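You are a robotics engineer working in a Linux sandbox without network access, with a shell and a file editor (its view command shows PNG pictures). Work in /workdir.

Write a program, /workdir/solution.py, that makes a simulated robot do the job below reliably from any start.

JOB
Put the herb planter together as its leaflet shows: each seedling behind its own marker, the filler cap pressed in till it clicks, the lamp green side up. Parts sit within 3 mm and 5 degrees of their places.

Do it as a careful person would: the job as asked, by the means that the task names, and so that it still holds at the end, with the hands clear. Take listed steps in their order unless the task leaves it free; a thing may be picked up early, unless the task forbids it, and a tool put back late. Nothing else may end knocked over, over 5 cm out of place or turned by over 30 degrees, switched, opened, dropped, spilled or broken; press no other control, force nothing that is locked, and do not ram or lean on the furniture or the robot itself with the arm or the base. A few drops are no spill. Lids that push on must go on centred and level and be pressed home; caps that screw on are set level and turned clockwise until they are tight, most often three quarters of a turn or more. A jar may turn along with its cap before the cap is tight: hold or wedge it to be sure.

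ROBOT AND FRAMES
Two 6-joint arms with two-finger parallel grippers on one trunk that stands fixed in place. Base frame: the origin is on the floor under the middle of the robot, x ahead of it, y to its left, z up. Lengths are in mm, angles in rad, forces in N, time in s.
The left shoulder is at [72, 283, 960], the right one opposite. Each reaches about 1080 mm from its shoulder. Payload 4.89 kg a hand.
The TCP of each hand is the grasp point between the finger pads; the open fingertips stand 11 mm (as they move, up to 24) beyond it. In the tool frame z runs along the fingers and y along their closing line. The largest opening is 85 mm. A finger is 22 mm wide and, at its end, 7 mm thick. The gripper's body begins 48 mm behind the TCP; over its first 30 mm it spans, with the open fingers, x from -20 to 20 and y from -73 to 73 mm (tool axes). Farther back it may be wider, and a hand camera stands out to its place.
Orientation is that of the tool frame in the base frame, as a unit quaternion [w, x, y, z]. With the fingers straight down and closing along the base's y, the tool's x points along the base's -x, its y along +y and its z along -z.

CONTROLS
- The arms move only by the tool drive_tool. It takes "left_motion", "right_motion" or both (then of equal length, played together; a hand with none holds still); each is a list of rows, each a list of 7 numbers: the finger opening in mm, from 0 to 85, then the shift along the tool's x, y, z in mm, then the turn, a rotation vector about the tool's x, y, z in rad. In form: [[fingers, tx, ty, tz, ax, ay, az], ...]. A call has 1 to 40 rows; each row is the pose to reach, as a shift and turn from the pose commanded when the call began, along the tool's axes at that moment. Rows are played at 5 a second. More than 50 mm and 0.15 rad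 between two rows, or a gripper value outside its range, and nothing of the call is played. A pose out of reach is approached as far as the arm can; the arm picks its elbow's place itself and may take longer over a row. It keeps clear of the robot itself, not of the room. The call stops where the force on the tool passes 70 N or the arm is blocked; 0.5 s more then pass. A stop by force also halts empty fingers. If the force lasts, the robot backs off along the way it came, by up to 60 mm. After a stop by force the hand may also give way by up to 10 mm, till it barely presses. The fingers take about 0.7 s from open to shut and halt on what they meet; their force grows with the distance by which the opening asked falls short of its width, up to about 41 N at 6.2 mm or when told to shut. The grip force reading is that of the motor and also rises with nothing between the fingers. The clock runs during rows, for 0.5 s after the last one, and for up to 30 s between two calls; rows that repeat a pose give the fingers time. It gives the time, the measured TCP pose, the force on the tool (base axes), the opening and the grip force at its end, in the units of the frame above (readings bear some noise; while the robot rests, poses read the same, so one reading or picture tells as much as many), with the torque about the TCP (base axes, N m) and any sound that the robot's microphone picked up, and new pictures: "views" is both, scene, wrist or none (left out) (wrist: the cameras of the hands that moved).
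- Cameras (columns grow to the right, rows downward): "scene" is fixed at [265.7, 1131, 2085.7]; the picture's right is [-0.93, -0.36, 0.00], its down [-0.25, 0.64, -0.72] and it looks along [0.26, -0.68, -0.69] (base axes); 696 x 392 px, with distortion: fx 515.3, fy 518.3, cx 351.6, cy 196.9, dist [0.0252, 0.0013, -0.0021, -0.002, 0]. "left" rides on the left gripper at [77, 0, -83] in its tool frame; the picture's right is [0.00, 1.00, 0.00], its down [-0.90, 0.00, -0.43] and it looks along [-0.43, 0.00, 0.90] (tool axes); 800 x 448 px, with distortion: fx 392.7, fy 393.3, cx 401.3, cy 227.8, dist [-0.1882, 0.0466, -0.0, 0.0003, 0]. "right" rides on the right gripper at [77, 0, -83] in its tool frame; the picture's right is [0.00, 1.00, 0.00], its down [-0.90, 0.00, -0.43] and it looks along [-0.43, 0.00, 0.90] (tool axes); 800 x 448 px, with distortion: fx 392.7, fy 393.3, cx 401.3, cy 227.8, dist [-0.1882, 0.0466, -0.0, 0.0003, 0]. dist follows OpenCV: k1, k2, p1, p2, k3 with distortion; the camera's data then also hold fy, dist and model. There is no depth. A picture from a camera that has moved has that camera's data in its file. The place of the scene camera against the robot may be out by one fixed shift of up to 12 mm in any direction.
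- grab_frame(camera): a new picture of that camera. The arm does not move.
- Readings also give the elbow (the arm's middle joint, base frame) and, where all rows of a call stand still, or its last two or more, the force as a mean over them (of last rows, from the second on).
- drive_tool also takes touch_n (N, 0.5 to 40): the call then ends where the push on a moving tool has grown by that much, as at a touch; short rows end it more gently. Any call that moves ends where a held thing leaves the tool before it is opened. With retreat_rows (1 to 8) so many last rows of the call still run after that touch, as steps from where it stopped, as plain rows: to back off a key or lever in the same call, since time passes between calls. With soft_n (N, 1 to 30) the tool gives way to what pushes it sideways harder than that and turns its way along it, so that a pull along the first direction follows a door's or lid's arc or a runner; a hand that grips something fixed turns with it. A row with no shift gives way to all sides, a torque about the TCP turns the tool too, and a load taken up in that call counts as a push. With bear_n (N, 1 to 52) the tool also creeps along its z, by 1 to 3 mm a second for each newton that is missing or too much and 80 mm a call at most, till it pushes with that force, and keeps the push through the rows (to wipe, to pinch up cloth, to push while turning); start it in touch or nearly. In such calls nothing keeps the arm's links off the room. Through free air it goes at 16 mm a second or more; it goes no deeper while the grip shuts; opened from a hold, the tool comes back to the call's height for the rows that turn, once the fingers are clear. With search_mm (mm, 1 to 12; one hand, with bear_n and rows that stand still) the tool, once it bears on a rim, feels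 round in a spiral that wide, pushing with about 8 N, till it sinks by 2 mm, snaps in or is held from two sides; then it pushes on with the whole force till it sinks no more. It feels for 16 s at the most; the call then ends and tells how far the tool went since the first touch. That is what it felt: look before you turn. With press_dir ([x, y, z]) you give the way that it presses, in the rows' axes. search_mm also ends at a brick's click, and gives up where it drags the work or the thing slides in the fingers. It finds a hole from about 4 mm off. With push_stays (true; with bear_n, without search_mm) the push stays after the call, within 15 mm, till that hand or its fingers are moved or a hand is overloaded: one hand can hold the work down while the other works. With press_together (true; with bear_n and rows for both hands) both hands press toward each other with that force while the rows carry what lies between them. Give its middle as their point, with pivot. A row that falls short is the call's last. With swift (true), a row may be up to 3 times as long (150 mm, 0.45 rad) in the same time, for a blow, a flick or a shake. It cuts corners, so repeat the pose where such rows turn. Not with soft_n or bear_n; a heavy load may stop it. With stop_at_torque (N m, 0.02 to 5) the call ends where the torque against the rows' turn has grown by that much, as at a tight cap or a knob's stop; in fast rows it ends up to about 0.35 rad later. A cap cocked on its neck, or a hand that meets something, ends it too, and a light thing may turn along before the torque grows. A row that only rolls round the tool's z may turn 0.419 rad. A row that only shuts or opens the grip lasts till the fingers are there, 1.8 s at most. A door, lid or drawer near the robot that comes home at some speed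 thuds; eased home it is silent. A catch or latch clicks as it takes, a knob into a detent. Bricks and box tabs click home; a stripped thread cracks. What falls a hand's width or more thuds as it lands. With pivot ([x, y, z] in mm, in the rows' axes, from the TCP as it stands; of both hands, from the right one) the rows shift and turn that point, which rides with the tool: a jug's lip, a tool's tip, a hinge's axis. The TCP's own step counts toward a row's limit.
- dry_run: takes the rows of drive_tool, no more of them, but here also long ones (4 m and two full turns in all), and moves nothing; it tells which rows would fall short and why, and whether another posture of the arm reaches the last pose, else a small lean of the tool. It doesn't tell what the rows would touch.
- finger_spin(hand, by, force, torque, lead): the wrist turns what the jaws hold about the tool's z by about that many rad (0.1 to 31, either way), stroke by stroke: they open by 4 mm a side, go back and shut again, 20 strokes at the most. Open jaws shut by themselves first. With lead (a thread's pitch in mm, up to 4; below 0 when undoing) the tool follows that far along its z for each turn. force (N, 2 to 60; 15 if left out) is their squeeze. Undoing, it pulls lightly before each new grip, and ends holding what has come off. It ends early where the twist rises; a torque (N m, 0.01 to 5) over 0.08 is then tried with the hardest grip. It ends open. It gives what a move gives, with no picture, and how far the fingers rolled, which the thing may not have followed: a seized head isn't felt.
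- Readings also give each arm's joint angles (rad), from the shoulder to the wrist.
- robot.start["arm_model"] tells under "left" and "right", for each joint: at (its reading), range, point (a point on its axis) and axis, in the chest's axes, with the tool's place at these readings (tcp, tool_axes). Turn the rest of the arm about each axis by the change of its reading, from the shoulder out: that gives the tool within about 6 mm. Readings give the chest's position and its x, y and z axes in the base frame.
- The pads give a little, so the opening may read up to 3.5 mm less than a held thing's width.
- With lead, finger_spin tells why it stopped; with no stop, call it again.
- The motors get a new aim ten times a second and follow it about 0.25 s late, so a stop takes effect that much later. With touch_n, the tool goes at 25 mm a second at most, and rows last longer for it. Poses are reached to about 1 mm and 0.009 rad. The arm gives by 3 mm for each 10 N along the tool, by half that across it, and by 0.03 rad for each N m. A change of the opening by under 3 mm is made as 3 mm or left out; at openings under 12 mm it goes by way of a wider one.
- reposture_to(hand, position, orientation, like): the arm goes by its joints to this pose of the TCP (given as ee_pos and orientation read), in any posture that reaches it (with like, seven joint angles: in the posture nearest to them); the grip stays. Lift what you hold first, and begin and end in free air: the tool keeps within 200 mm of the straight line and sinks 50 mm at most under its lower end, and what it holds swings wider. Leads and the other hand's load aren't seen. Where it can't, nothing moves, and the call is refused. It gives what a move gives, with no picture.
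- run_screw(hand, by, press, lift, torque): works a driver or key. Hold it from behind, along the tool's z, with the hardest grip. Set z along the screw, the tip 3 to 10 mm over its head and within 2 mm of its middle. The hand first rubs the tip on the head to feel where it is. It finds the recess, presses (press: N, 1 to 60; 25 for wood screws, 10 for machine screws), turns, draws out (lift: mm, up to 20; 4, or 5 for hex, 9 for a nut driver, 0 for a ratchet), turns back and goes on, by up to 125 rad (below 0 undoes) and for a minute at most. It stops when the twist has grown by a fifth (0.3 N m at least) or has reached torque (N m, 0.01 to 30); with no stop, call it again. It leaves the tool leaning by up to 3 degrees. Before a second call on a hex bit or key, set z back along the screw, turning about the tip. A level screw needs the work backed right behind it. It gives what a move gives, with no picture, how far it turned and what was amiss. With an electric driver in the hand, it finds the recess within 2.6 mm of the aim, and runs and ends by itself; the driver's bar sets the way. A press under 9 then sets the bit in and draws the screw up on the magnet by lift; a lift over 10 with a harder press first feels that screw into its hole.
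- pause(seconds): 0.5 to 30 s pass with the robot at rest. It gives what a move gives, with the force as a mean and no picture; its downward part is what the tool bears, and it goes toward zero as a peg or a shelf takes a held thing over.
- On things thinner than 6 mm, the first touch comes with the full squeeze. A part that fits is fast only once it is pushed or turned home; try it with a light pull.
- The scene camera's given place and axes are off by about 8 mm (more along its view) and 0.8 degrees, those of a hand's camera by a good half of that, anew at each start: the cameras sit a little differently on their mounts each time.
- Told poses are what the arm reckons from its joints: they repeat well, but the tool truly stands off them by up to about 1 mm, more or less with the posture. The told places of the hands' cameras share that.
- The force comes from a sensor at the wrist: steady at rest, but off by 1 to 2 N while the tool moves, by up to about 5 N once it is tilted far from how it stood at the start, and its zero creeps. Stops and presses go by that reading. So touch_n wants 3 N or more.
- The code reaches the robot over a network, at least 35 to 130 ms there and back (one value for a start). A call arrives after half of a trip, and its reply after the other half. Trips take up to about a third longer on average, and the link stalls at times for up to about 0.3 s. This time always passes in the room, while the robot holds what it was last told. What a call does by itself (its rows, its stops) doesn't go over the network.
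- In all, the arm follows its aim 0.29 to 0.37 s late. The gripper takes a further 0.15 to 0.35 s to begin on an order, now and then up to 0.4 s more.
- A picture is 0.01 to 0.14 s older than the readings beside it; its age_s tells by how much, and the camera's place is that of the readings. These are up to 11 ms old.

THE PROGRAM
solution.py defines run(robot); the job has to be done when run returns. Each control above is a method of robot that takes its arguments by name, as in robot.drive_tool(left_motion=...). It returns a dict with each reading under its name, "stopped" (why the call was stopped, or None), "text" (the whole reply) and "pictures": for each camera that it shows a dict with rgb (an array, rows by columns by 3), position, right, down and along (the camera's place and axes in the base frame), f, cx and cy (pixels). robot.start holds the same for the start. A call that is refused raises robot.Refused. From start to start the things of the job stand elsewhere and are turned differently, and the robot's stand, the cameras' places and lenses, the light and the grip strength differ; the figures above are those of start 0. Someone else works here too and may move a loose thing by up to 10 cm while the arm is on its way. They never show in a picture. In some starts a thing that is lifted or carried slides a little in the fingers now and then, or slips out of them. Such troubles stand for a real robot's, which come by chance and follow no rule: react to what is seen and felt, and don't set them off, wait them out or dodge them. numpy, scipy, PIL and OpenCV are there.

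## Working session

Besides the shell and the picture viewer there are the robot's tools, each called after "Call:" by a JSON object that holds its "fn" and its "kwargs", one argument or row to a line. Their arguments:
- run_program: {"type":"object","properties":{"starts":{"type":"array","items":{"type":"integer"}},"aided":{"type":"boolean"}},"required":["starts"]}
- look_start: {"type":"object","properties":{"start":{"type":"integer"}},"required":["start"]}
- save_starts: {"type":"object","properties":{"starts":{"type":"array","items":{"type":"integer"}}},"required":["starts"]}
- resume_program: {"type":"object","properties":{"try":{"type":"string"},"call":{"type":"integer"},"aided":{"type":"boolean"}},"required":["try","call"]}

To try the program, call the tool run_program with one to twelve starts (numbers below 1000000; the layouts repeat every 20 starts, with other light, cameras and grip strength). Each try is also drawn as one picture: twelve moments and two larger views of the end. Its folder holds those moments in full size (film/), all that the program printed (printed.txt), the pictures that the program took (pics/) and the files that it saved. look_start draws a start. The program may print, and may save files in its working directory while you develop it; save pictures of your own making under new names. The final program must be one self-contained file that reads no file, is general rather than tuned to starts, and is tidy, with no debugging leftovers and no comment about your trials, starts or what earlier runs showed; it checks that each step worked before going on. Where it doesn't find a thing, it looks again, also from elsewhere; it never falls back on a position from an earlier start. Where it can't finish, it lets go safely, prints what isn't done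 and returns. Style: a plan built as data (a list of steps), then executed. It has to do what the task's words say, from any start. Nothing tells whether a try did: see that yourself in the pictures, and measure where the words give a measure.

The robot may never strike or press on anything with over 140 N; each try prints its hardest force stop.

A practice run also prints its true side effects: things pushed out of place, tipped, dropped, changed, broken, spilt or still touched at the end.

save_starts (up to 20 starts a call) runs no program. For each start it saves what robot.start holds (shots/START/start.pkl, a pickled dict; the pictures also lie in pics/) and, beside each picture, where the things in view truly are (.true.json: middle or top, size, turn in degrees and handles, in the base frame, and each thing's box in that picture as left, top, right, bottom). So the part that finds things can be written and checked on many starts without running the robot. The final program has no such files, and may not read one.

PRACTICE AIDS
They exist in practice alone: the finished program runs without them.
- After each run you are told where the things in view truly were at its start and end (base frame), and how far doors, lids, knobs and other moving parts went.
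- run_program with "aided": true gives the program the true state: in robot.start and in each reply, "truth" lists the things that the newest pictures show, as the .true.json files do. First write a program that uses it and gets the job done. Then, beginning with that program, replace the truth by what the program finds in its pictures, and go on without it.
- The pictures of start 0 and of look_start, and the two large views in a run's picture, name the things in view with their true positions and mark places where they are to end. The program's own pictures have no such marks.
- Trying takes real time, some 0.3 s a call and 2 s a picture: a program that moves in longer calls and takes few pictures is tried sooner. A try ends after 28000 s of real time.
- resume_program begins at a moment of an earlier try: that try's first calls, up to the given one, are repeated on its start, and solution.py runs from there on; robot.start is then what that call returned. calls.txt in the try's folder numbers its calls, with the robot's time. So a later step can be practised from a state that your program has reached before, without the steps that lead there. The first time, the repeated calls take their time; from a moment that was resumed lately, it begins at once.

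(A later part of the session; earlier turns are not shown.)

View /workdir/v/p009_left.png

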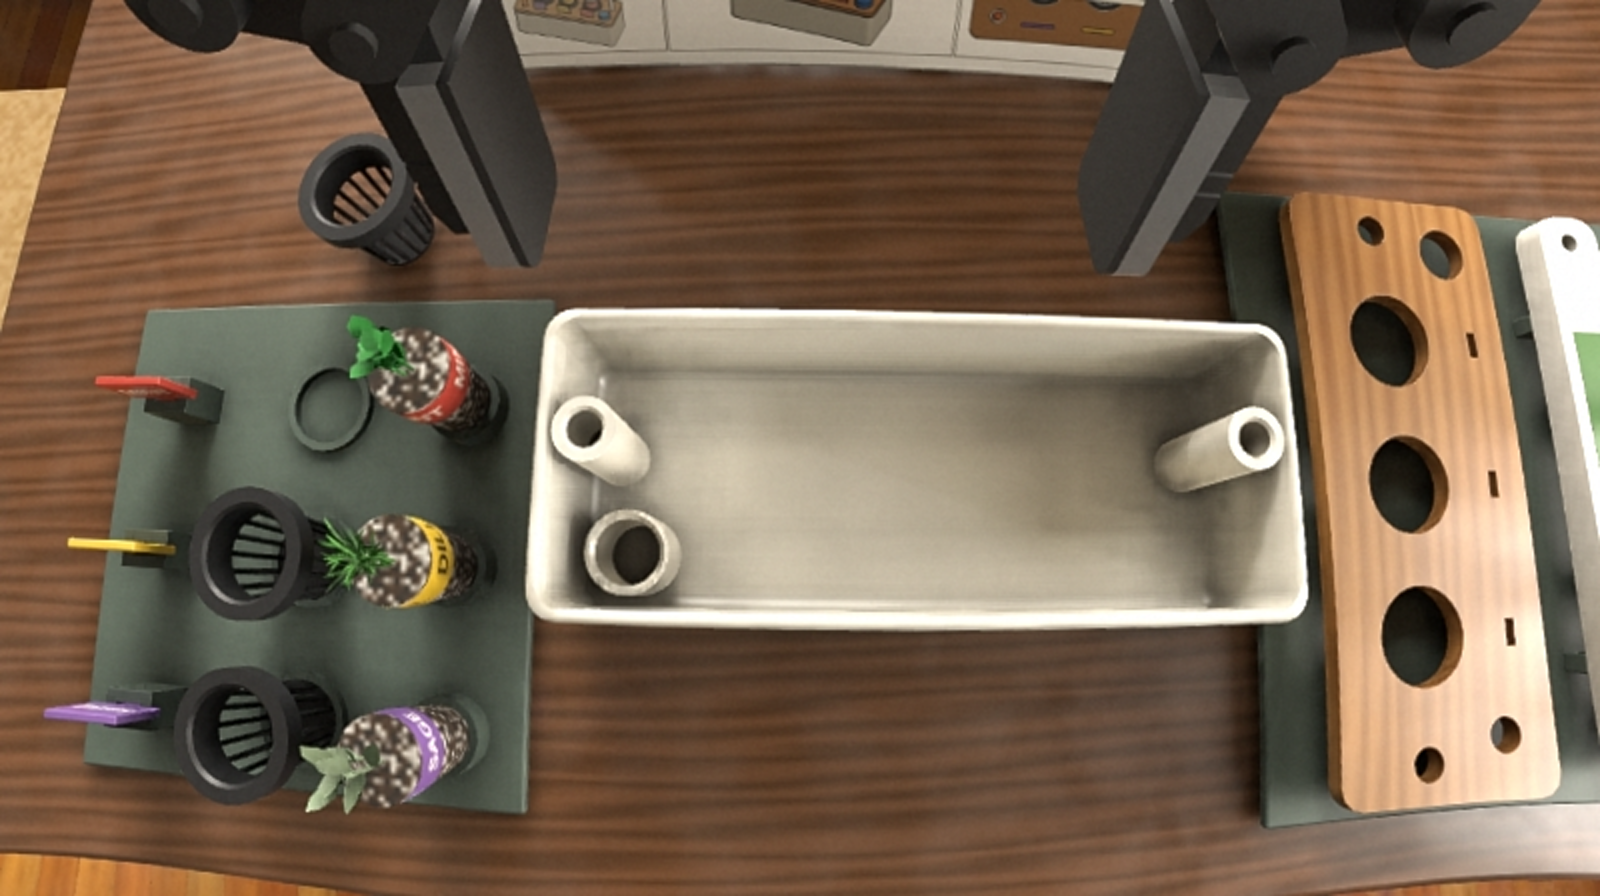

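View /workdir/v/p011_left.png

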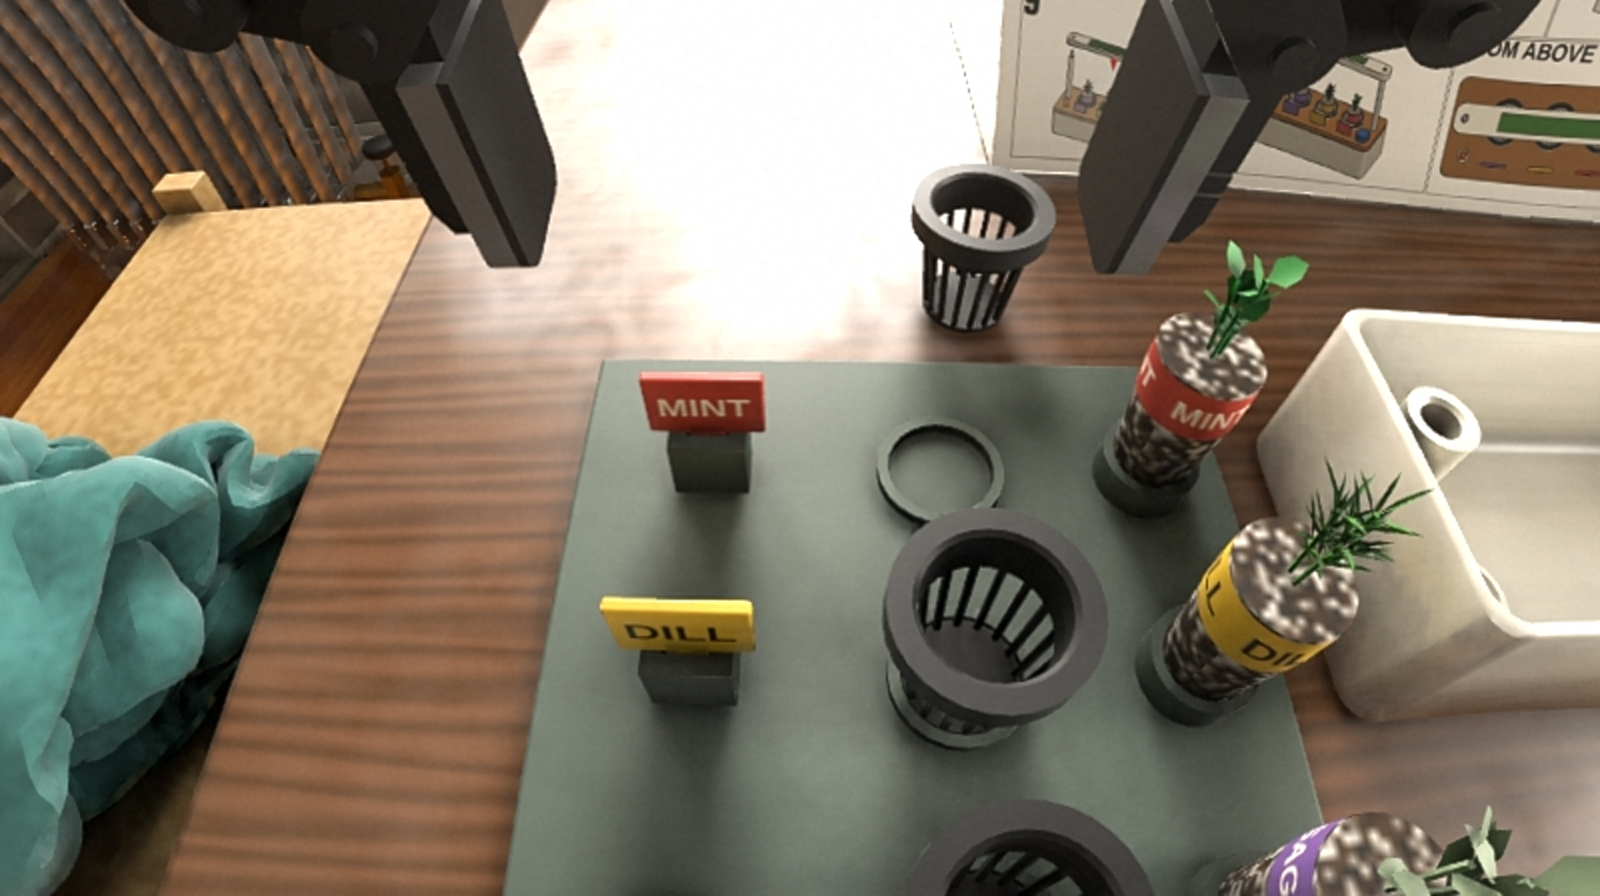

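View /workdir/v/p014_right.png

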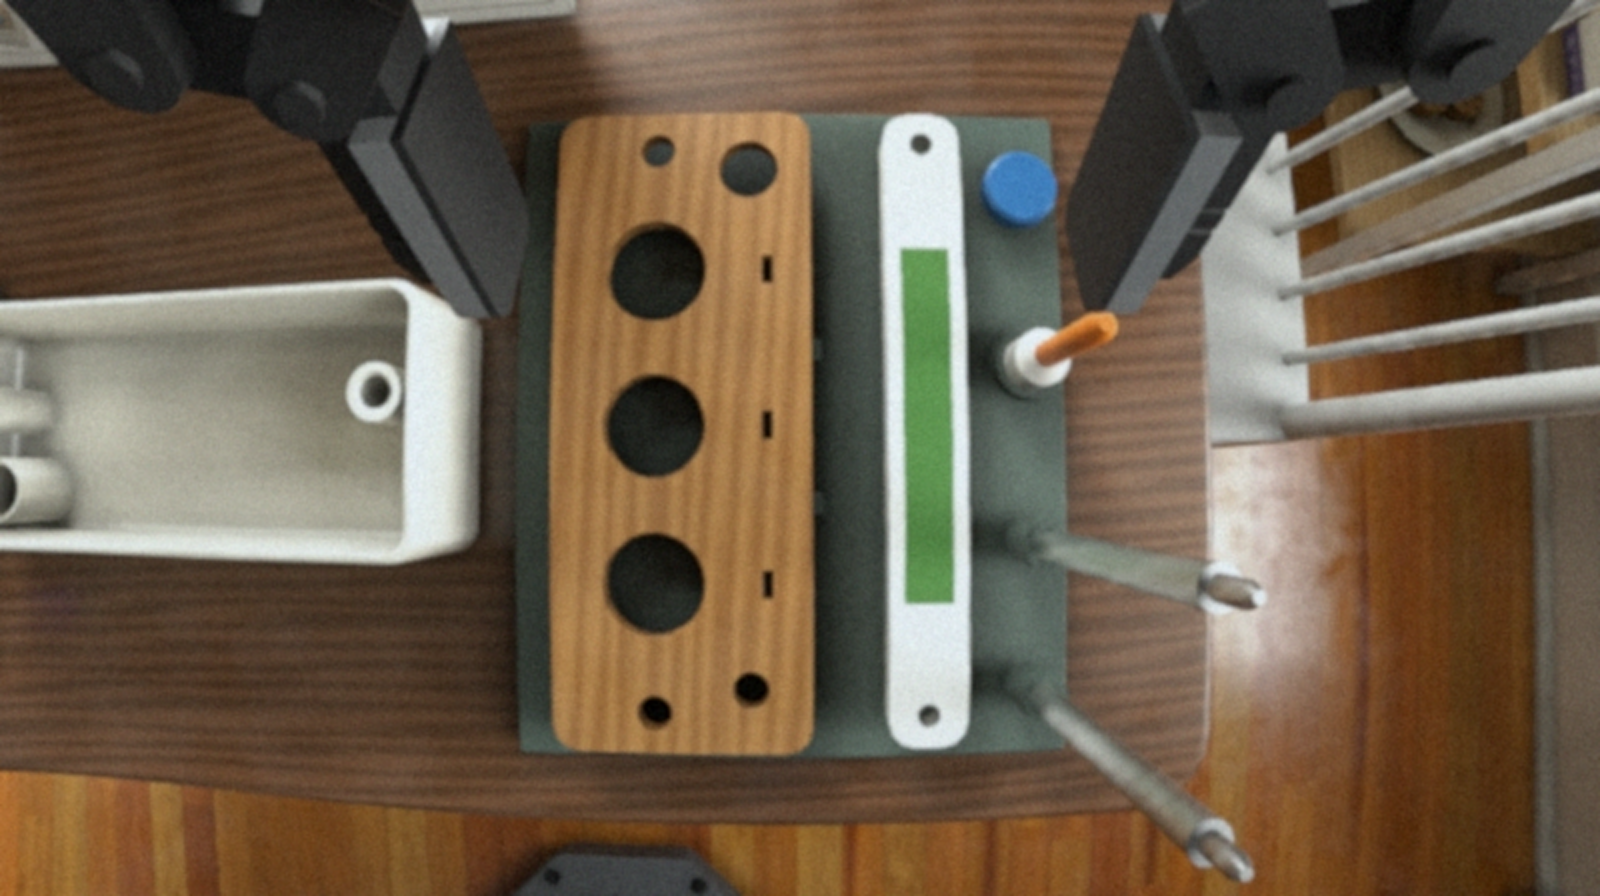

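```bash
cd /workdir; cat > dev/base.py <<'EOF'
import numpy as np, cv2, pickle
from scipy.spatial.transform import Rotation as Rot
DOWN = np.diag([-1.0, 1.0, -1.0])
def rz(d): return Rot.from_euler('z', d, degrees=True).as_matrix()
def ry(d): return Rot.from_euler('y', d, degrees=True).as_matrix()
def rx(d): return Rot.from_euler('x', d, degrees=True).as_matrix()
def ori(yaw=0,tilt=0): return rz(yaw)@ry(-tilt)@DOWN
CAMP=np.array([77,0,-83.]); CAMA=np.array([-0.4302,0,0.9027])
def slack(side,p,R):
    s=1 if side=='left' else -1
    W=np.array(p,float)-242*R[:,2]-[60,420*s,960]
    r=np.hypot(W[0],W[1]); a=np.arctan2(W[1],W[0])+s*np.arcsin(134/r)
    u=np.array([np.cos(a),np.sin(a),0]); n=np.array([-u[1],u[0],0])
    a5=np.cross(R[:,2],n); a5/=np.linalg.norm(a5)
    w=W-100*a5
    return 816.5-np.hypot(w@u,w[2])
class H:
    def __init__(s, robot, side):
        s.r=robot; s.side=side; s.take(robot.start); s.g=min(85,s.w)
    def take(s, o):
        s.o=o; s.p=np.array(o[s.side+'_ee_pos'],float); q=o[s.side+'_orientation']
        s.R=Rot.from_quat([q[1],q[2],q[3],q[0]]).as_matrix(); s.w=o[s.side+'_grip_width']; s.f=np.array(o[s.side+'_contact_force']); s.ff=o[s.side+'_finger_force']
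    def go(s, p=None, R=None, g=None, step=40, astep=0.13, views='none', hold=0, **kw):
        p=s.p if p is None else np.array(p,float); R=s.R if R is None else R; g=s.g if g is None else g
        d=s.R.T@(p-s.p); rv=Rot.from_matrix(s.R.T@R).as_rotvec()
        n=int(max(1,np.ceil(np.linalg.norm(d)/step),np.ceil(np.linalg.norm(rv)/astep)))
        rows=[[g,*(d*k/n),*(rv*k/n)] for k in range(1,n+1)]; rows+= [rows[-1]]*hold
        rows=[[float(x) for x in r] for r in rows]
        o=s.r.drive_tool(**{s.side+'_motion':rows},views=views,**kw); s.take(o); s.g=g
        if o['stopped']: print('stopped',o['stopped'])
        for k in o:
            if 'reach' in k or 'sound' in k: print(k,o[k])
        return o
    def grip(s,g,n=3,views='none'):
        o=s.r.drive_tool(**{s.side+'_motion':[[g,0,0,0,0,0,0]]*n},views=views); s.take(o); s.g=g
        print('grip',s.side,g,'->',s.w,s.ff,s.f)
        return o
def look_pose(target, dist, R):
    return np.array(target,float)-R@CAMA*dist-R@CAMP
class View:
    def __init__(s,pic,mount=np.zeros(6)):
        s.pic=pic; s.rgb=pic['rgb']; M=np.column_stack([pic['right'],pic['down'],pic['along']])
        u,_,vt=np.linalg.svd(M); s.R0=u@vt; s.p0=np.array(pic['position'],float); s.set(mount)
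        s.K=np.array([[pic['f'],0,pic['cx']],[0,pic['fy'],pic['cy']],[0,0,1.]]); s.dist=np.array(pic['dist'],float)
    def set(s,m):
        s.R=s.R0@Rot.from_rotvec(m[:3]).as_matrix(); s.p=s.p0+s.R0@m[3:]
    def project(s,P):
        c=(np.asarray(P,float)-s.p)@s.R; z=np.maximum(c[...,2],1e-3); x=c[...,0]/z; y=c[...,1]/z
        r2=np.minimum(x*x+y*y,4); k1,k2,p1,p2,k3=s.dist; d=1+r2*(k1+r2*(k2+r2*k3))
        return np.stack([s.K[0,0]*(x*d+2*p1*x*y+p2*(r2+2*x*x))+s.K[0,2], s.K[1,1]*(y*d+p1*(r2+2*y*y)+2*p2*x*y)+s.K[1,2]],-1)
    def rays(s,uv):
        n=cv2.undistortPointsIter(np.asarray(uv,float).reshape(-1,1,2),s.K,s.dist,None,None,(3,40,1e-9)).reshape(-1,2)
        return np.c_[n,np.ones(len(n))]@s.R.T
    def onz(s,uv,z):
        d=s.rays(uv); return s.p+d*((z-s.p[2])/d[:,2])[:,None]
    def rect(s,o,a,b,ra,rb,res):
        """picture of the plane o + i*a + j*b ; columns along a, rows along b"""
        A=np.arange(ra[0],ra[1],res); B=np.arange(rb[0],rb[1],res)
        P=np.array(o,float)+A[None,:,None]*np.array(a,float)+B[:,None,None]*np.array(b,float)
        uv=s.project(P).astype(np.float32)
        return cv2.remap(s.rgb,uv[...,0],uv[...,1],cv2.INTER_CUBIC)
EOF
cat dev/base.py > solution.py; cat >> solution.py <<'EOF'
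def run(robot):
    L=H(robot,'left'); Rr=H(robot,'right')
    log=[]
    T={t['name']:np.array(t['centre']) for t in robot.start['truth']}
    yc=T['planter trough'][1]
    def shot(h,t,d,yaw,tilt):
        R=ori(yaw,tilt); p=look_pose(t,d,R)
        if slack(h.side,p,R)<5: print('skip',t,d,yaw,tilt,slack(h.side,p,R)); return
        o=h.go(p,R,views='wrist',hold=2); print(len(log),h.side,p.round(),h.p, o['time_s']); log.append(o)
    L.go([550,400,1100])
    D=[790,yc-255,780]
    for a in [(330,0,0),(330,0,-20),(330,60,-10),(320,100,0),(330,-50,-10),(330,-90,0),(330,0,0),(330,0,20)]: shot(Rr,D,*a)
    Rr.go([650,yc-230,1050],DOWN)
    for dx in (-90,0,90): shot(Rr,[790+dx,yc-225,780],190,0,-15)
    Rr.go([750,yc-230,1050],DOWN)
    Rr.go([500,-400,1100],DOWN)
    C=[790,yc,825]
    L.go([650,yc+50,1050],DOWN)
    for a in [(280,0,0),(280,0,-20),(280,-60,-10),(280,-100,0),(280,50,-10),(280,90,0),(280,0,0),(280,0,20)]: shot(L,C,*a)
    shot(L,[780,yc+120,825],170,0,-20)
    shot(L,[780,yc+120,825],170,0,0)
    shot(L,[790,yc-120,825],170,0,0)
    shot(L,[790,yc-255,780],300,-60,10)
    L.go([650,yc+50,1050],DOWN)
    C=[750,yc+280,800]
    for a in [(280,0,0),(250,0,-25),(250,0,20),(250,-90,0),(250,90,0)]: shot(L,C,*a)
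    pickle.dump(log,open('log.pkl','wb'))
EOF
python3 - <<'EOF'
import cv2,numpy as np,pickle
for s in range(20):
    d=pickle.load(open(f'/workdir/shots/{s}/start.pkl','rb'))
    out=[]
    for c in ('left','right'):
        p=d['pictures'][c]; g=cv2.cvtColor(p['rgb'],cv2.COLOR_RGB2GRAY).astype(np.float32)
        a=cv2.GaussianBlur(g,(0,0),0.7); b=cv2.GaussianBlur(g,(0,0),2)
        f=lambda x:np.percentile(np.hypot(cv2.Sobel(x,-1,1,0),cv2.Sobel(x,-1,0,1)),99.7)
        out.append(f"{c} sharp {f(a)/f(b):.2f} noise {np.median(abs(g-cv2.medianBlur(g,3))):.0f} {np.std((g-b)[420:445,20:40]):.1f} f {p['f']} {p['cx']} {p['cy']} {p['dist'][:2]} {p['rgb'].shape[:2]} mean {p['rgb'].mean((0,1)).round()}")
    print(s,' | '.join(out))
EOF
```

```text
0 left sharp 1.84 noise 0 7.3 f 392.7 401.3 227.8 [-0.1882  0.0466] (448, 800) mean [113. 100.  83.] | right sharp 2.04 noise 0 19.0 f 392.7 401.3 227.8 [-0.1882  0.0466] (448, 800) mean [129. 101.  74.]
1 left sharp 1.77 noise 0 3.5 f 392.7 401.3 227.8 [-0.1882  0.0466] (448, 800) mean [122.  95.  71.] | right sharp 2.06 noise 1 7.7 f 392.7 401.3 227.8 [-0.1882  0.0466] (448, 800) mean [121.  91.  66.]
2 left sharp 2.02 noise 0 7.3 f 392.7 401.3 227.8 [-0.1882  0.0466] (448, 800) mean [124.  97.  71.] | right sharp 1.68 noise 1 13.3 f 392.7 401.3 227.8 [-0.1882  0.0466] (448, 800) mean [125. 100.  74.]
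3 left sharp 2.09 noise 1 6.6 f 392.7 401.3 227.8 [-0.1882  0.0466] (448, 800) mean [109.  84.  60.] | right sharp 1.93 noise 0 1.4 f 392.7 401.3 227.8 [-0.1882  0.0466] (448, 800) mean [117.  93.  71.]
4 left sharp 1.86 noise 1 6.4 f 392.7 401.3 227.8 [-0.1882  0.0466] (448, 800) mean [123. 106.  89.] | right sharp 1.98 noise 0 0.8 f 392.7 401.3 227.8 [-0.1882  0.0466] (448, 800) mean [127. 106.  85.]
5 left sharp 1.89 noise 0 3.5 f 392.7 401.3 227.8 [-0.1882  0.0466] (448, 800) mean [106.  89.  70.] | right sharp 1.87 noise 0 19.8 f 392.7 401.3 227.8 [-0.1882  0.0466] (448, 800) mean [127.  95.  68.]
6 left sharp 1.89 noise 0 2.2 f 392.7 401.3 227.8 [-0.1882  0.0466] (448, 800) mean [126. 103.  79.] | right sharp 2.10 noise 1 2.1 f 392.7 401.3 227.8 [-0.1882  0.0466] (448, 800) mean [144. 116.  90.]
7 left sharp 1.77 noise 1 3.7 f 392.7 401.3 227.8 [-0.1882  0.0466] (448, 800) mean [121.  97.  73.] | right sharp 1.80 noise 0 13.8 f 392.7 401.3 227.8 [-0.1882  0.0466] (448, 800) mean [148. 112.  80.]
8 left sharp 2.05 noise 1 4.9 f 392.7 401.3 227.8 [-0.1882  0.0466] (448, 800) mean [112.  89.  67.] | right sharp 2.05 noise 0 25.2 f 392.7 401.3 227.8 [-0.1882  0.0466] (448, 800) mean [139. 101.  71.]
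9 left sharp 1.90 noise 1 3.9 f 392.7 401.3 227.8 [-0.1882  0.0466] (448, 800) mean [99. 86. 70.] | right sharp 1.86 noise 0 0.7 f 392.7 401.3 227.8 [-0.1882  0.0466] (448, 800) mean [127.  98.  71.]
10 left sharp 1.99 noise 0 8.5 f 392.7 401.3 227.8 [-0.1882  0.0466] (448, 800) mean [109.  92.  72.] | right sharp 1.93 noise 1 12.5 f 392.7 401.3 227.8 [-0.1882  0.0466] (448, 800) mean [116.  92.  71.]
11 left sharp 1.62 noise 1 6.0 f 392.7 401.3 227.8 [-0.1882  0.0466] (448, 800) mean [120.  95.  74.] | right sharp 1.86 noise 0 10.0 f 392.7 401.3 227.8 [-0.1882  0.0466] (448, 800) mean [129. 101.  79.]
12 left sharp 1.81 noise 0 12.4 f 392.7 401.3 227.8 [-0.1882  0.0466] (448, 800) mean [134.  99.  73.] | right sharp 1.91 noise 0 20.3 f 392.7 401.3 227.8 [-0.1882  0.0466] (448, 800) mean [132. 103.  78.]
13 left sharp 1.86 noise 0 6.9 f 392.7 401.3 227.8 [-0.1882  0.0466] (448, 800) mean [135. 111.  87.] | right sharp 1.95 noise 0 14.4 f 392.7 401.3 227.8 [-0.1882  0.0466] (448, 800) mean [135. 106.  79.]
14 left sharp 1.98 noise 1 5.9 f 392.7 401.3 227.8 [-0.1882  0.0466] (448, 800) mean [122.  99.  78.] | right sharp 1.93 noise 1 19.6 f 392.7 401.3 227.8 [-0.1882  0.0466] (448, 800) mean [114.  88.  65.]
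15 left sharp 1.82 noise 0 8.1 f 392.7 401.3 227.8 [-0.1882  0.0466] (448, 800) mean [125.  95.  73.] | right sharp 1.96 noise 1 3.3 f 392.7 401.3 227.8 [-0.1882  0.0466] (448, 800) mean [121. 100.  84.]
16 left sharp 1.80 noise 0 6.0 f 392.7 401.3 227.8 [-0.1882  0.0466] (448, 800) mean [122. 102.  78.] | right sharp 1.95 noise 1 1.7 f 392.7 401.3 227.8 [-0.1882  0.0466] (448, 800) mean [126. 100.  76.]
17 left sharp 1.93 noise 1 6.0 f 392.7 401.3 227.8 [-0.1882  0.0466] (448, 800) mean [108.  88.  72.] | right sharp 1.86 noise 0 21.8 f 392.7 401.3 227.8 [-0.1882  0.0466] (448, 800) mean [136. 106.  80.]
18 left sharp 1.81 noise 0 8.8 f 392.7 401.3 227.8 [-0.1882  0.0466] (448, 800) mean [131. 107.  82.] | right sharp 1.84 noise 1 7.4 f 392.7 401.3 227.8 [-0.1882  0.0466] (448, 800) mean [131. 106.  85.]
19 left sharp 1.82 noise 1 7.3 f 392.7 401.3 227.8 [-0.1882  0.0466] (448, 800) mean [102.  96.  78.] | right sharp 1.79 noise 0 11.1 f 392.7 401.3 227.8 [-0.1882  0.0466] (448, 800) mean [120.  91.  64.]
```

Call:
{"fn": "run_program", "kwargs": {
  "starts": [3],
  "aided": true
}}

```text
start 3: the program ran to its end; ended at 81 s after 31 calls; force stops 0; side effects: none; picture: runs/004_start3/film.png
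truly, at the start (base frame, mm): planter trough middle [790.0, 100.0, 787.0], turned -90.0 degrees; water-level float middle [820.0, -320.0, 811.0], turned -90.0 degrees; planter deck middle [790.0, -155.0, 772.0], turned 0.0 degrees; net cup middle [675.0, 380.0, 785.0], turned -90.0 degrees; sage seedling middle [675.0, 305.0, 814.0], turned -90.0 degrees; sage marker middle [675.0, 460.0, 785.0], turned -90.0 degrees; net cup middle [750.0, 380.0, 785.0], turned -90.0 degrees; dill seedling middle [750.0, 305.0, 812.0], turned -90.0 degrees; dill marker middle [750.0, 460.0, 785.0], turned -90.0 degrees; net cup middle [1029.0, 410.0, 777.0], turned 11.0 degrees; mint seedling middle [825.0, 305.0, 810.0], turned -90.0 degrees; mint marker middle [825.0, 460.0, 785.0], turned -90.0 degrees; lamp post middle [665.0, -320.0, 857.0], turned -90.0 degrees; lamp post middle [735.0, -320.0, 857.0], turned -90.0 degrees; grow lamp middle [790.0, -267.0, 778.0], turned 0.0 degrees; filler cap middle [905.0, -317.0, 767.0], turned 0.0 degrees
truly, at the end (base frame, mm): planter trough middle [790.0, 100.0, 787.0], turned -90.0 degrees; water-level float middle [820.0, -320.0, 811.0], turned -90.0 degrees; planter deck middle [790.0, -155.0, 772.0], turned 0.0 degrees; net cup middle [675.0, 380.0, 785.0], turned -90.0 degrees; sage seedling middle [675.0, 305.0, 814.0], turned -90.0 degrees; sage marker middle [675.0, 460.0, 785.0], turned -90.0 degrees; net cup middle [750.0, 380.0, 785.0], turned -90.0 degrees; dill seedling middle [750.0, 305.0, 812.0], turned -90.0 degrees; dill marker middle [750.0, 460.0, 785.0], turned -90.0 degrees; net cup middle [1029.0, 410.0, 777.0], turned 11.0 degrees; mint seedling middle [825.0, 305.0, 810.0], turned -90.0 degrees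; mint marker middle [825.0, 460.0, 785.0], turned -90.0 degrees; lamp post middle [665.0, -320.0, 857.0], turned -90.0 degrees; lamp post middle [735.0, -320.0, 857.0], turned -90.0 degrees; grow lamp middle [790.0, -267.0, 778.0], turned 0.0 degrees; filler cap middle [905.0, -317.0, 767.0], turned 0.0 degrees
0 right [ 725. -155.  995.] [ 724.8 -154.9  994.9] 3.2
skip [790, np.float64(-155.0), 780] 330 0 -20 -4.606222868716372
1 right [ 777. -178. 1003.] [ 777.3 -178.6 1003. ] 6.2
2 right [ 801. -215.  986.] [ 800.4 -214.6  986.9] 8.5
3 right [ 773. -135. 1003.] [ 772.7 -134.5 1002.4] 13.8
4 right [790. -90. 995.] [789.7 -89.8 995.5] 16.1
5 right [ 725. -155.  995.] [ 724.8 -154.8  994.3] 19.8
6 right [ 655. -155.  960.] [ 655.3 -155.7  960.6] 21.6
7 right [ 718. -125.  867.] [ 718.  -125.2  866.4] 25.0
8 right [ 808. -125.  867.] [ 807.7 -125.   867.1] 26.8
skip [880, np.float64(-125.0), 780] 190 0 -15 -41.53333868718664
9 left [747. 100. 995.] [746.9 100.3 994.7] 36.0
skip [790, np.float64(100.0), 825] 280 0 -20 -24.129686188708092
10 left [ 783.  112. 1000.] [783.6 111.2 999.8] 39.8
11 left [798. 143. 995.] [797.6 142.6 994.6] 42.1
12 left [ 781.   90. 1000.] [781.2  89.9 999.7] 47.5
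13 left [790.  57. 995.] [790.   55.9 994.6] 49.8
14 left [747. 100. 995.] [746.3 100.8 994.7] 53.5
15 left [691. 100. 970.] [691.2 100.2 969.5] 55.3
16 left [808. 220. 890.] [808.5 219.9 889.9] 57.6
17 left [784. 220. 895.] [783.4 220.  895.5] 59.3
18 left [794. -20. 895.] [793.9 -20.2 894.4] 61.9
19 left [748. -82. 956.] [748.1 -82.5 956.9] 64.8
20 left [707. 380. 970.] [706.4 379.7 969.1] 69.8
21 left [783. 380. 942.] [782.8 380.1 942.2] 71.7
22 left [672. 380. 924.] [672.3 379.7 923.6] 74.3
23 left [750. 411. 943.] [750.2 410.4 943.1] 78.0
left hand out of reach, approached as far as the arm can row 12 (row 12: joint 6 at its end (1 is at the shoulder); short by 0.0 mm and 0.157 rad)
24 left [750. 349. 943.] [750.6 382.  942.6] 81.1
```

```bash
cd /workdir; cat > dev/e1.py <<'EOF'
import sys; sys.path.insert(0,'dev')
from base import *
log=pickle.load(open('runs/004_start3/log.pkl','rb'))
V=[View(list(o['pictures'].values())[0]) for o in log]
ims=[]
for i in (0,2,8):
    im=V[i].rect([790,-155,780],[1,0,0],[0,-1,0],(-160,160),(-70,70),0.2)[...,::-1].copy()
    for x in range(-150,151,10):
        cv2.line(im,(int((x+160)*5),0),(int((x+160)*5),12 if x%50 else 25),(0,255,255),1)
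    ims.append(im)
cv2.imwrite('v/a.jpg',np.vstack(ims[:2]+[ims[2]]))
EOF
python3 dev/e1.py
```

```text
(no output)
```

View /workdir/v/a.jpg

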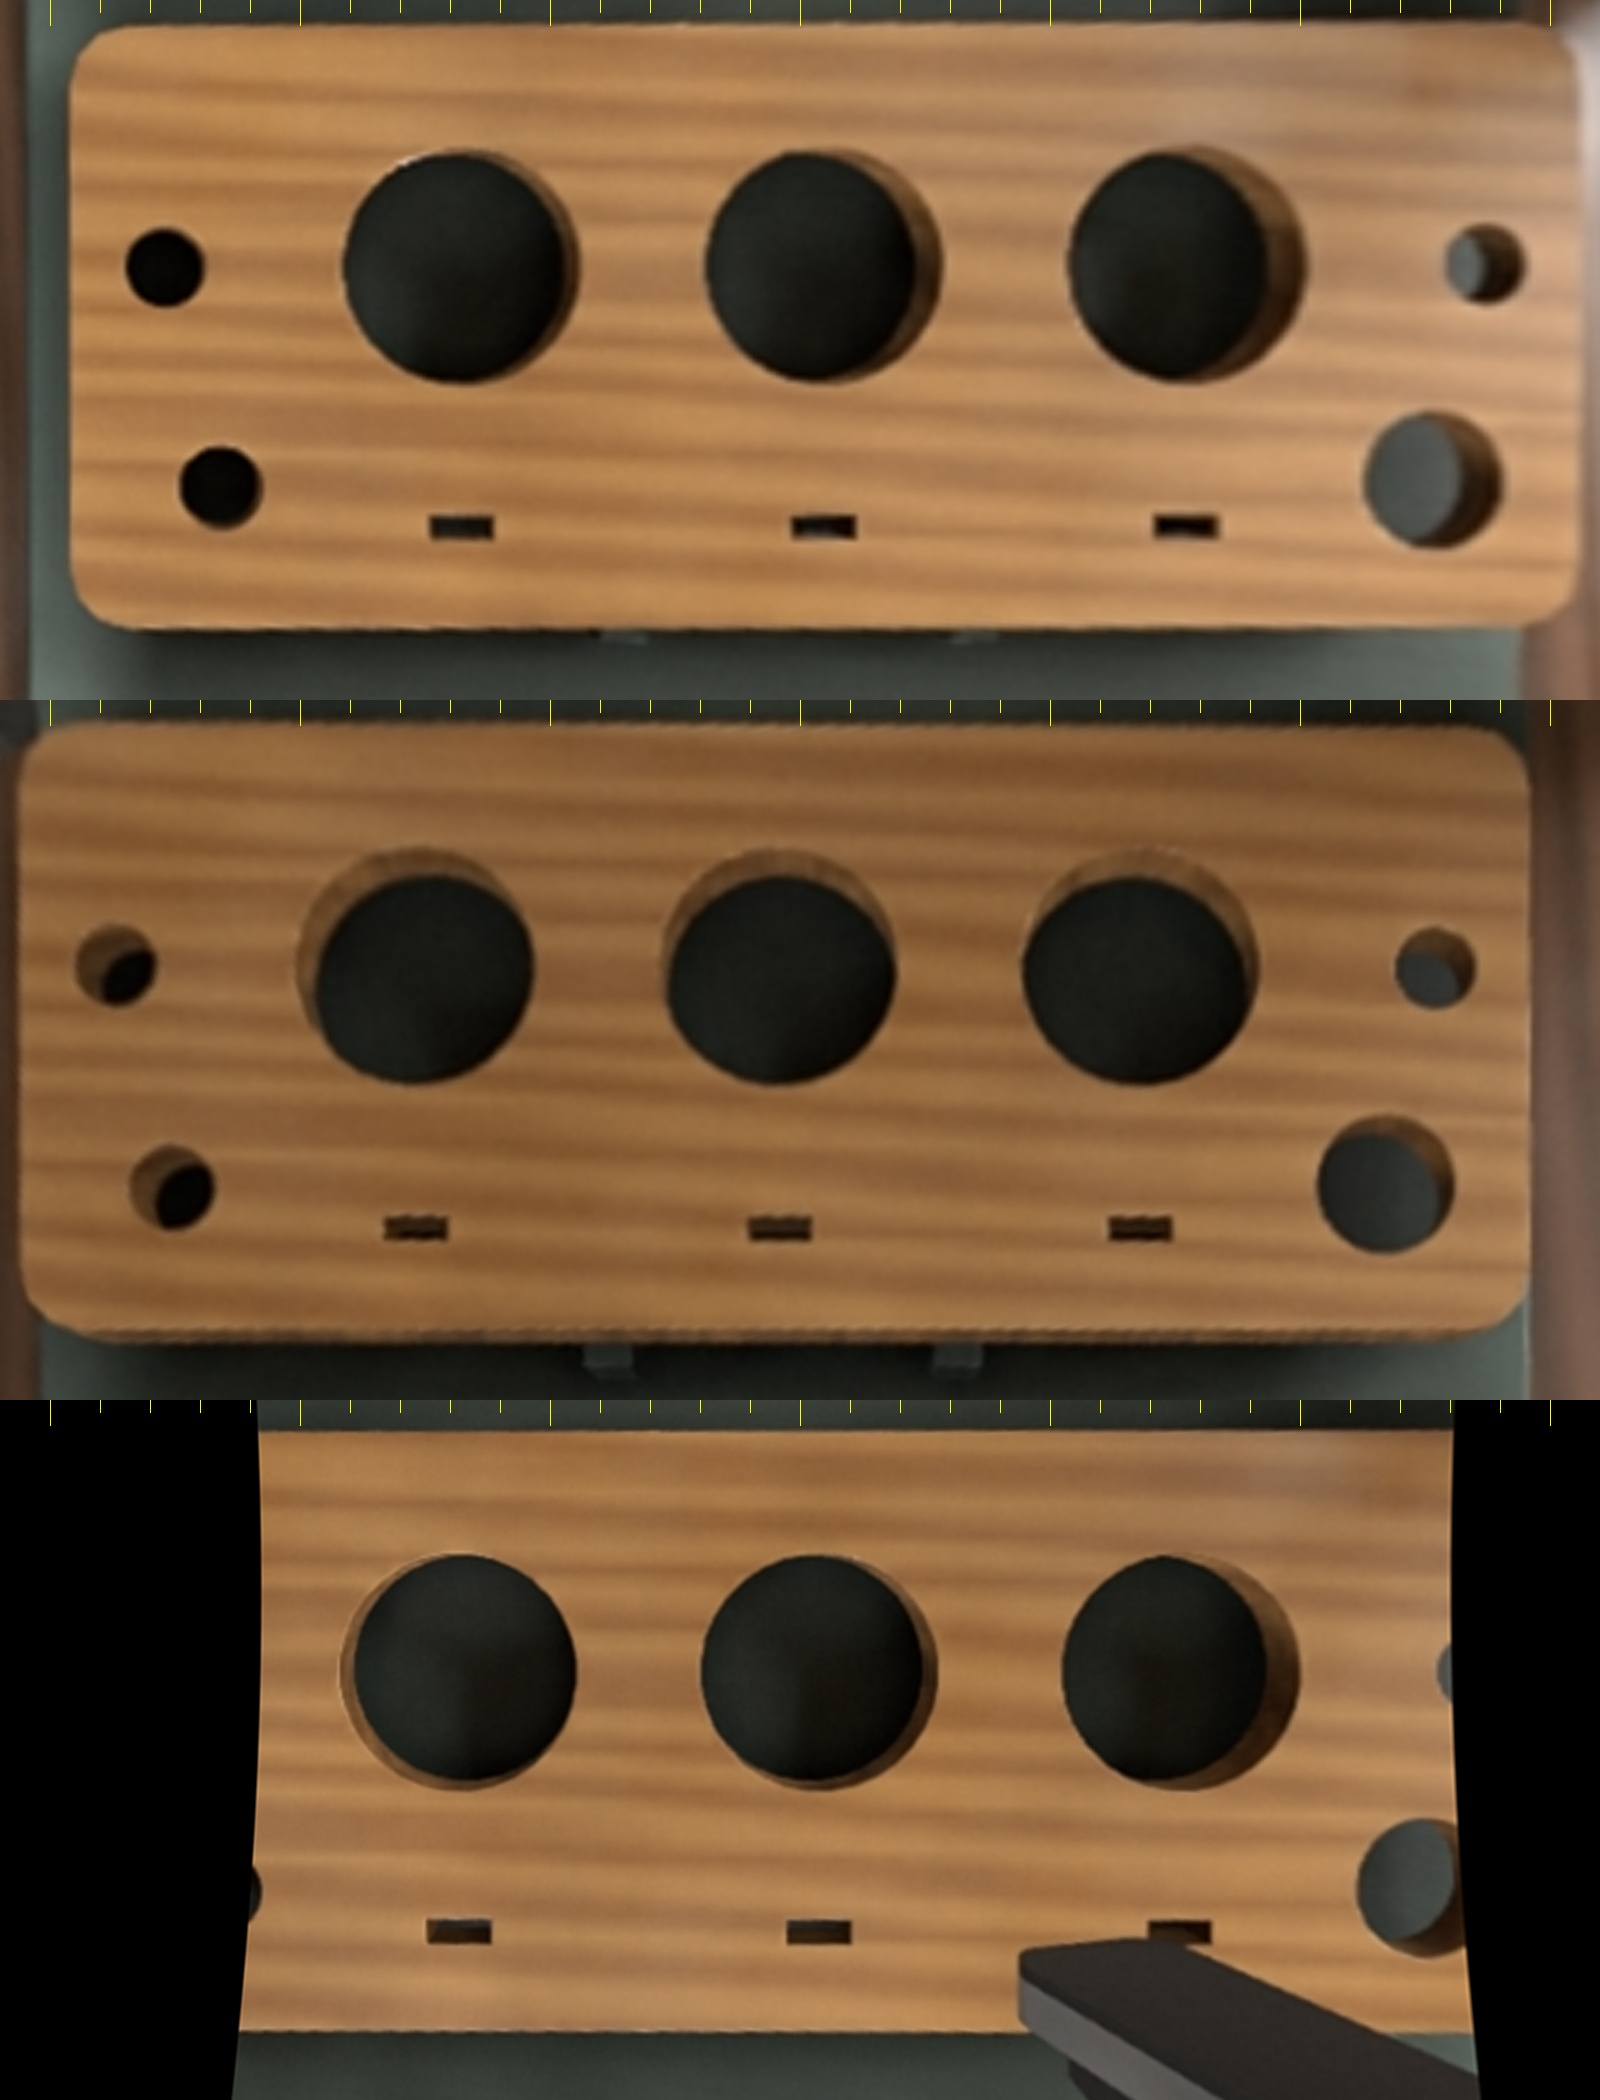

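```bash
cd /workdir; cat > dev/fit0.py <<'EOF'
from base import *
def circle(x,y,r,n,inward=False):
    a=(np.arange(n)+.5)*2*np.pi/n; N=np.c_[np.cos(a),np.sin(a)]
    return np.array([x,y])+r*N, (-N if inward else N)
def box(x,y,w,h,corner,step,inward=False):
    P=[];N=[]
    for n,half,off in (((0,1),w/2-corner,h/2),((0,-1),w/2-corner,h/2),((1,0),h/2-corner,w/2),((-1,0),h/2-corner,w/2)):
        if half<=0: continue
        n=np.array(n,float); t=np.array([-n[1],n[0]])
        for s in np.linspace(-half,half,max(1,int(2*half/step))+2)[1:-1]: P.append([x,y]+n*off+t*s); N.append(-n if inward else n)
    return np.array(P),np.array(N)
def z3(a,z): return np.c_[a,np.full(len(a),float(z))]
def measure(v,P,T,N,rng,pol):
    if not hasattr(v,'sm'): v.sm=cv2.GaussianBlur(v.rgb.astype(np.float32),(0,0),0.7)
    uv=v.project(P); t=v.project(P+T*.3)-uv; t/=np.linalg.norm(t,axis=1)[:,None]+1e-9
    n=np.c_[-t[:,1],t[:,0]]; n*=np.sign(np.sum(n*(v.project(P+N*.3)-uv),1))[:,None]
    s=np.arange(-rng-1,rng+1.01,.5); prof=0
    for k in (-1,0,1):
        q=(uv[:,None]+n[:,None]*s[None,:,None]+t[:,None]*k).astype(np.float32)
        prof=prof+cv2.remap(v.sm,q[...,0],q[...,1],cv2.INTER_CUBIC,borderMode=cv2.BORDER_REPLICATE)/3
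    g=prof[:,2:]-prof[:,:-2]; s=s[1:-1]; m=np.linalg.norm(g,axis=2)/1.73
    m=np.where(pol[:,None]*g.sum(2)<0,0,m)
    pk=(m[:,1:-1]>=m[:,:-2])&(m[:,1:-1]>m[:,2:]); sc=pk*m[:,1:-1]*np.exp(-.5*(s[1:-1]/(rng*.8))**2)
    i=sc.argmax(1)+1; r=np.arange(len(P)); a,b,c=m[r,i-1],m[r,i],m[r,i+1]
    off=s[i]+.25*(a-c)/np.minimum(a-2*b+c,-1e-6)
    ok=(sc.max(1)>2.5)&(uv[:,0]>4)&(uv[:,0]<795)&(uv[:,1]>4)&(uv[:,1]<443)
    return uv+n*off[:,None],n,ok*np.minimum(b/12,1)
def gn(res,x,scale,iters=4):
    for _ in range(iters):
        r=res(x); J=np.stack([(res(x+np.eye(len(x))[k]*scale[k]*1e-3)-r)/1e-3 for k in range(len(x))],1)
        w=1/(1+(r/.5)**2); w[-len(x):]=1
        x=x-scale*np.linalg.solve(J.T@(J*w[:,None])+1e-9*np.eye(len(x)),J.T@(w*r))
    return x,np.sqrt(np.diag(np.linalg.inv(J.T@(J*w[:,None]))))*scale*.3
def setcam(v,m):
    v.set(m[:6]); p=v.pic
    v.K=np.array([[p['f']*(1+m[6]),0,p['cx']+m[7]],[0,p['fy']*(1+m[6]),p['cy']+m[8]],[0,0,1.]]); v.dist=np.array(p['dist'],float)+[m[9],0,0,0,0]
EOF
cat > dev/e2.py <<'EOF'
import sys; sys.path.insert(0,'dev')
from fit0 import *
np.set_printoptions(precision=3,suppress=True,linewidth=160)
log=pickle.load(open('runs/004_start3/log.pkl','rb'))
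V=[View(list(o['pictures'].values())[0]) for o in log][:9]
g0=np.array([72,12,23.5,131,12,8,-120,-32,8.4,121,-31,13.7,-40,12.7,4.8,300,120,10.])
names='cx cy cr px py pr fx fy fr kx ky kr sy sw sh L W th'.split()
def model(g):
    E=[circle(x*g[0],g[1],g[2],40,True) for x in (-1,0,1)]+[circle(x*g[3],g[4],g[5],16,True) for x in (-1,1)]+[circle(*g[6:9],16,True),circle(*g[9:12],24,True)]
    for x in (-1,0,1):
        P,N=box(0,0,12.7,4.8,1.5,2,True); E.append((P*[g[13]/12.7,g[14]/4.8]+[x*g[0],g[12]],N))
    P,N=box(0,0,300,120,16,6); E.append((P*[g[15]/300,g[16]/120],N))
    return z3(np.vstack([e[0] for e in E]),0),z3(np.vstack([e[1] for e in E]),0)
def run(free_intr,pervar):
  nv=len(V)
  x=np.r_[np.zeros(10),790,-155,780,0,g0,np.zeros(3*nv)]
  sc=np.r_[[.01]*3,[5]*3,np.array([.01,3,3,.01])*free_intr+1e-6,10,10,10,.05,[1]*15,.01,.01,1,[pervar]*(3*nv)]
  x0=x.copy()
  def world(x,i):
    P,N=model(x[14:32]); R=Rot.from_rotvec([0,0,x[13]]).as_matrix(); return P@R.T+x[10:13]+x[32+3*i:35+3*i],N@R.T
  for rng in (12,8,5,3,2,2):
    M=[]
    for i,v in enumerate(V):
        setcam(v,x); P,N=world(x,i); d=v.p-P; d/=np.linalg.norm(d,axis=1)[:,None]
        f=np.sum(d*N,1); q,n,w=measure(v,P,np.cross(N,[0,0,1]),N,rng,-np.ones(len(P)))
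        M.append((q,n,w*((f<0)|((f>.4)&(rng<3)))))
    def res(x):
        r=[]
        for i,(v,(q,n,w)) in enumerate(zip(V,M)):
            setcam(v,x); P,N=world(x,i); r.append((np.sum((v.project(P)-q)*n,1)*w/max(1,rng/3))[w>0])
        return np.r_[np.concatenate(r),(x-x0)/sc*(.3 if rng<4 else 1)*np.where((np.arange(len(x))>=14)&(rng>4),30,1)]
    x,sd=gn(res,x,sc)
  r=res(x)[:-len(x)]
  print('mad',np.median(abs(r)),len(r)); print('mount',x[:10],'\n sd',sd[:10]); print('pose',x[10:14],sd[10:14]); print({n:round(float(a),2) for n,a in zip(names,x[14:32])}); print(x[32:].reshape(-1,3).T)
run(0,1e-3); run(1,1e-3); run(1,.1)
EOF
time python3 dev/e2.py
```

```text
mad 0.09631438948848088 1873
mount [ 0.003 -0.007 -0.003 -1.349 -2.891 -0.089  0.     0.    -0.    -0.   ] 
 sd [0.    0.    0.    0.048 0.05  0.064 0.    0.    0.    0.   ]
pose [ 790.065 -154.048  780.15     0.002] [0.014 0.016 0.062 0.   ]
{'cx': 72.01, 'cy': 12.01, 'cr': 23.59, 'px': 130.98, 'py': 12.0, 'pr': 7.9, 'fx': -120.07, 'fy': -32.0, 'fr': 8.28, 'kx': 120.96, 'ky': -30.95, 'kr': 13.77, 'sy': -40.0, 'sw': 12.76, 'sh': 4.76, 'L': 300.0, 'W': 120.01, 'th': 10.0}
[[ 0.  0. -0. -0. -0.  0. -0. -0.  0.]
 [ 0. -0. -0.  0. -0.  0.  0. -0. -0.]
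 [ 0.  0. -0. -0. -0.  0.  0. -0.  0.]]
mad 0.09125459518364637 1873
mount [ 0.006 -0.004 -0.003 -1.317 -2.985 -0.598  0.002  1.436 -1.151 -0.001] 
 sd [0.001 0.001 0.    0.049 0.054 0.14  0.    0.386 0.318 0.001]
pose [ 790.043 -154.061  780.219    0.002] [0.015 0.016 0.064 0.   ]
{'cx': 72.01, 'cy': 12.01, 'cr': 23.58, 'px': 130.97, 'py': 11.97, 'pr': 7.91, 'fx': -120.06, 'fy': -32.01, 'fr': 8.27, 'kx': 120.93, 'ky': -30.95, 'kr': 13.76, 'sy': -40.0, 'sw': 12.76, 'sh': 4.73, 'L': 300.0, 'W': 120.01, 'th': 10.0}
[[ 0.  0. -0. -0. -0.  0. -0. -0.  0.]
 [ 0. -0. -0.  0. -0.  0. -0. -0. -0.]
 [ 0.  0. -0. -0. -0.  0.  0. -0.  0.]]
mad 0.0758410216727168 1874
mount [ 0.005 -0.009 -0.002 -1.404 -2.996 -0.236  0.001 -0.586 -0.854 -0.001] 
 sd [0.001 0.001 0.001 0.205 0.137 0.3   0.001 0.519 0.426 0.001]
pose [ 790.029 -154.079  780.069    0.001] [0.049 0.049 0.216 0.001]
{'cx': 71.99, 'cy': 12.03, 'cr': 23.57, 'px': 130.94, 'py': 12.01, 'pr': 7.92, 'fx': -120.03, 'fy': -31.96, 'fr': 8.25, 'kx': 120.92, 'ky': -30.92, 'kr': 13.77, 'sy': -39.95, 'sw': 12.77, 'sh': 4.65, 'L': 300.0, 'W': 120.01, 'th': 10.0}
[[ 0.172  0.028  0.033 -0.116 -0.077  0.032 -0.08  -0.073  0.081]
 [ 0.09  -0.057 -0.118  0.037 -0.069  0.12   0.035 -0.038 -0.   ]
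 [-0.049  0.051  0.031 -0.08  -0.102  0.077  0.113 -0.035 -0.006]]
real	0m23.075s
user	0m30.561s
sys	0m0.060s
```

```bash
cd /workdir; cat > dev/e1.py <<'EOF'
import sys; sys.path.insert(0,'dev')
from base import *
log=pickle.load(open('runs/004_start3/log.pkl','rb'))
V=[View(list(o['pictures'].values())[0]) for o in log]
cv2.imwrite('v/a.jpg',np.vstack([np.hstack([V[i].rgb[::-1,::-1,::-1] for i in r]) for r in ((16,18),(19,15),(22,23))]))
EOF
python3 dev/e1.py
```

```text
(no output)
```

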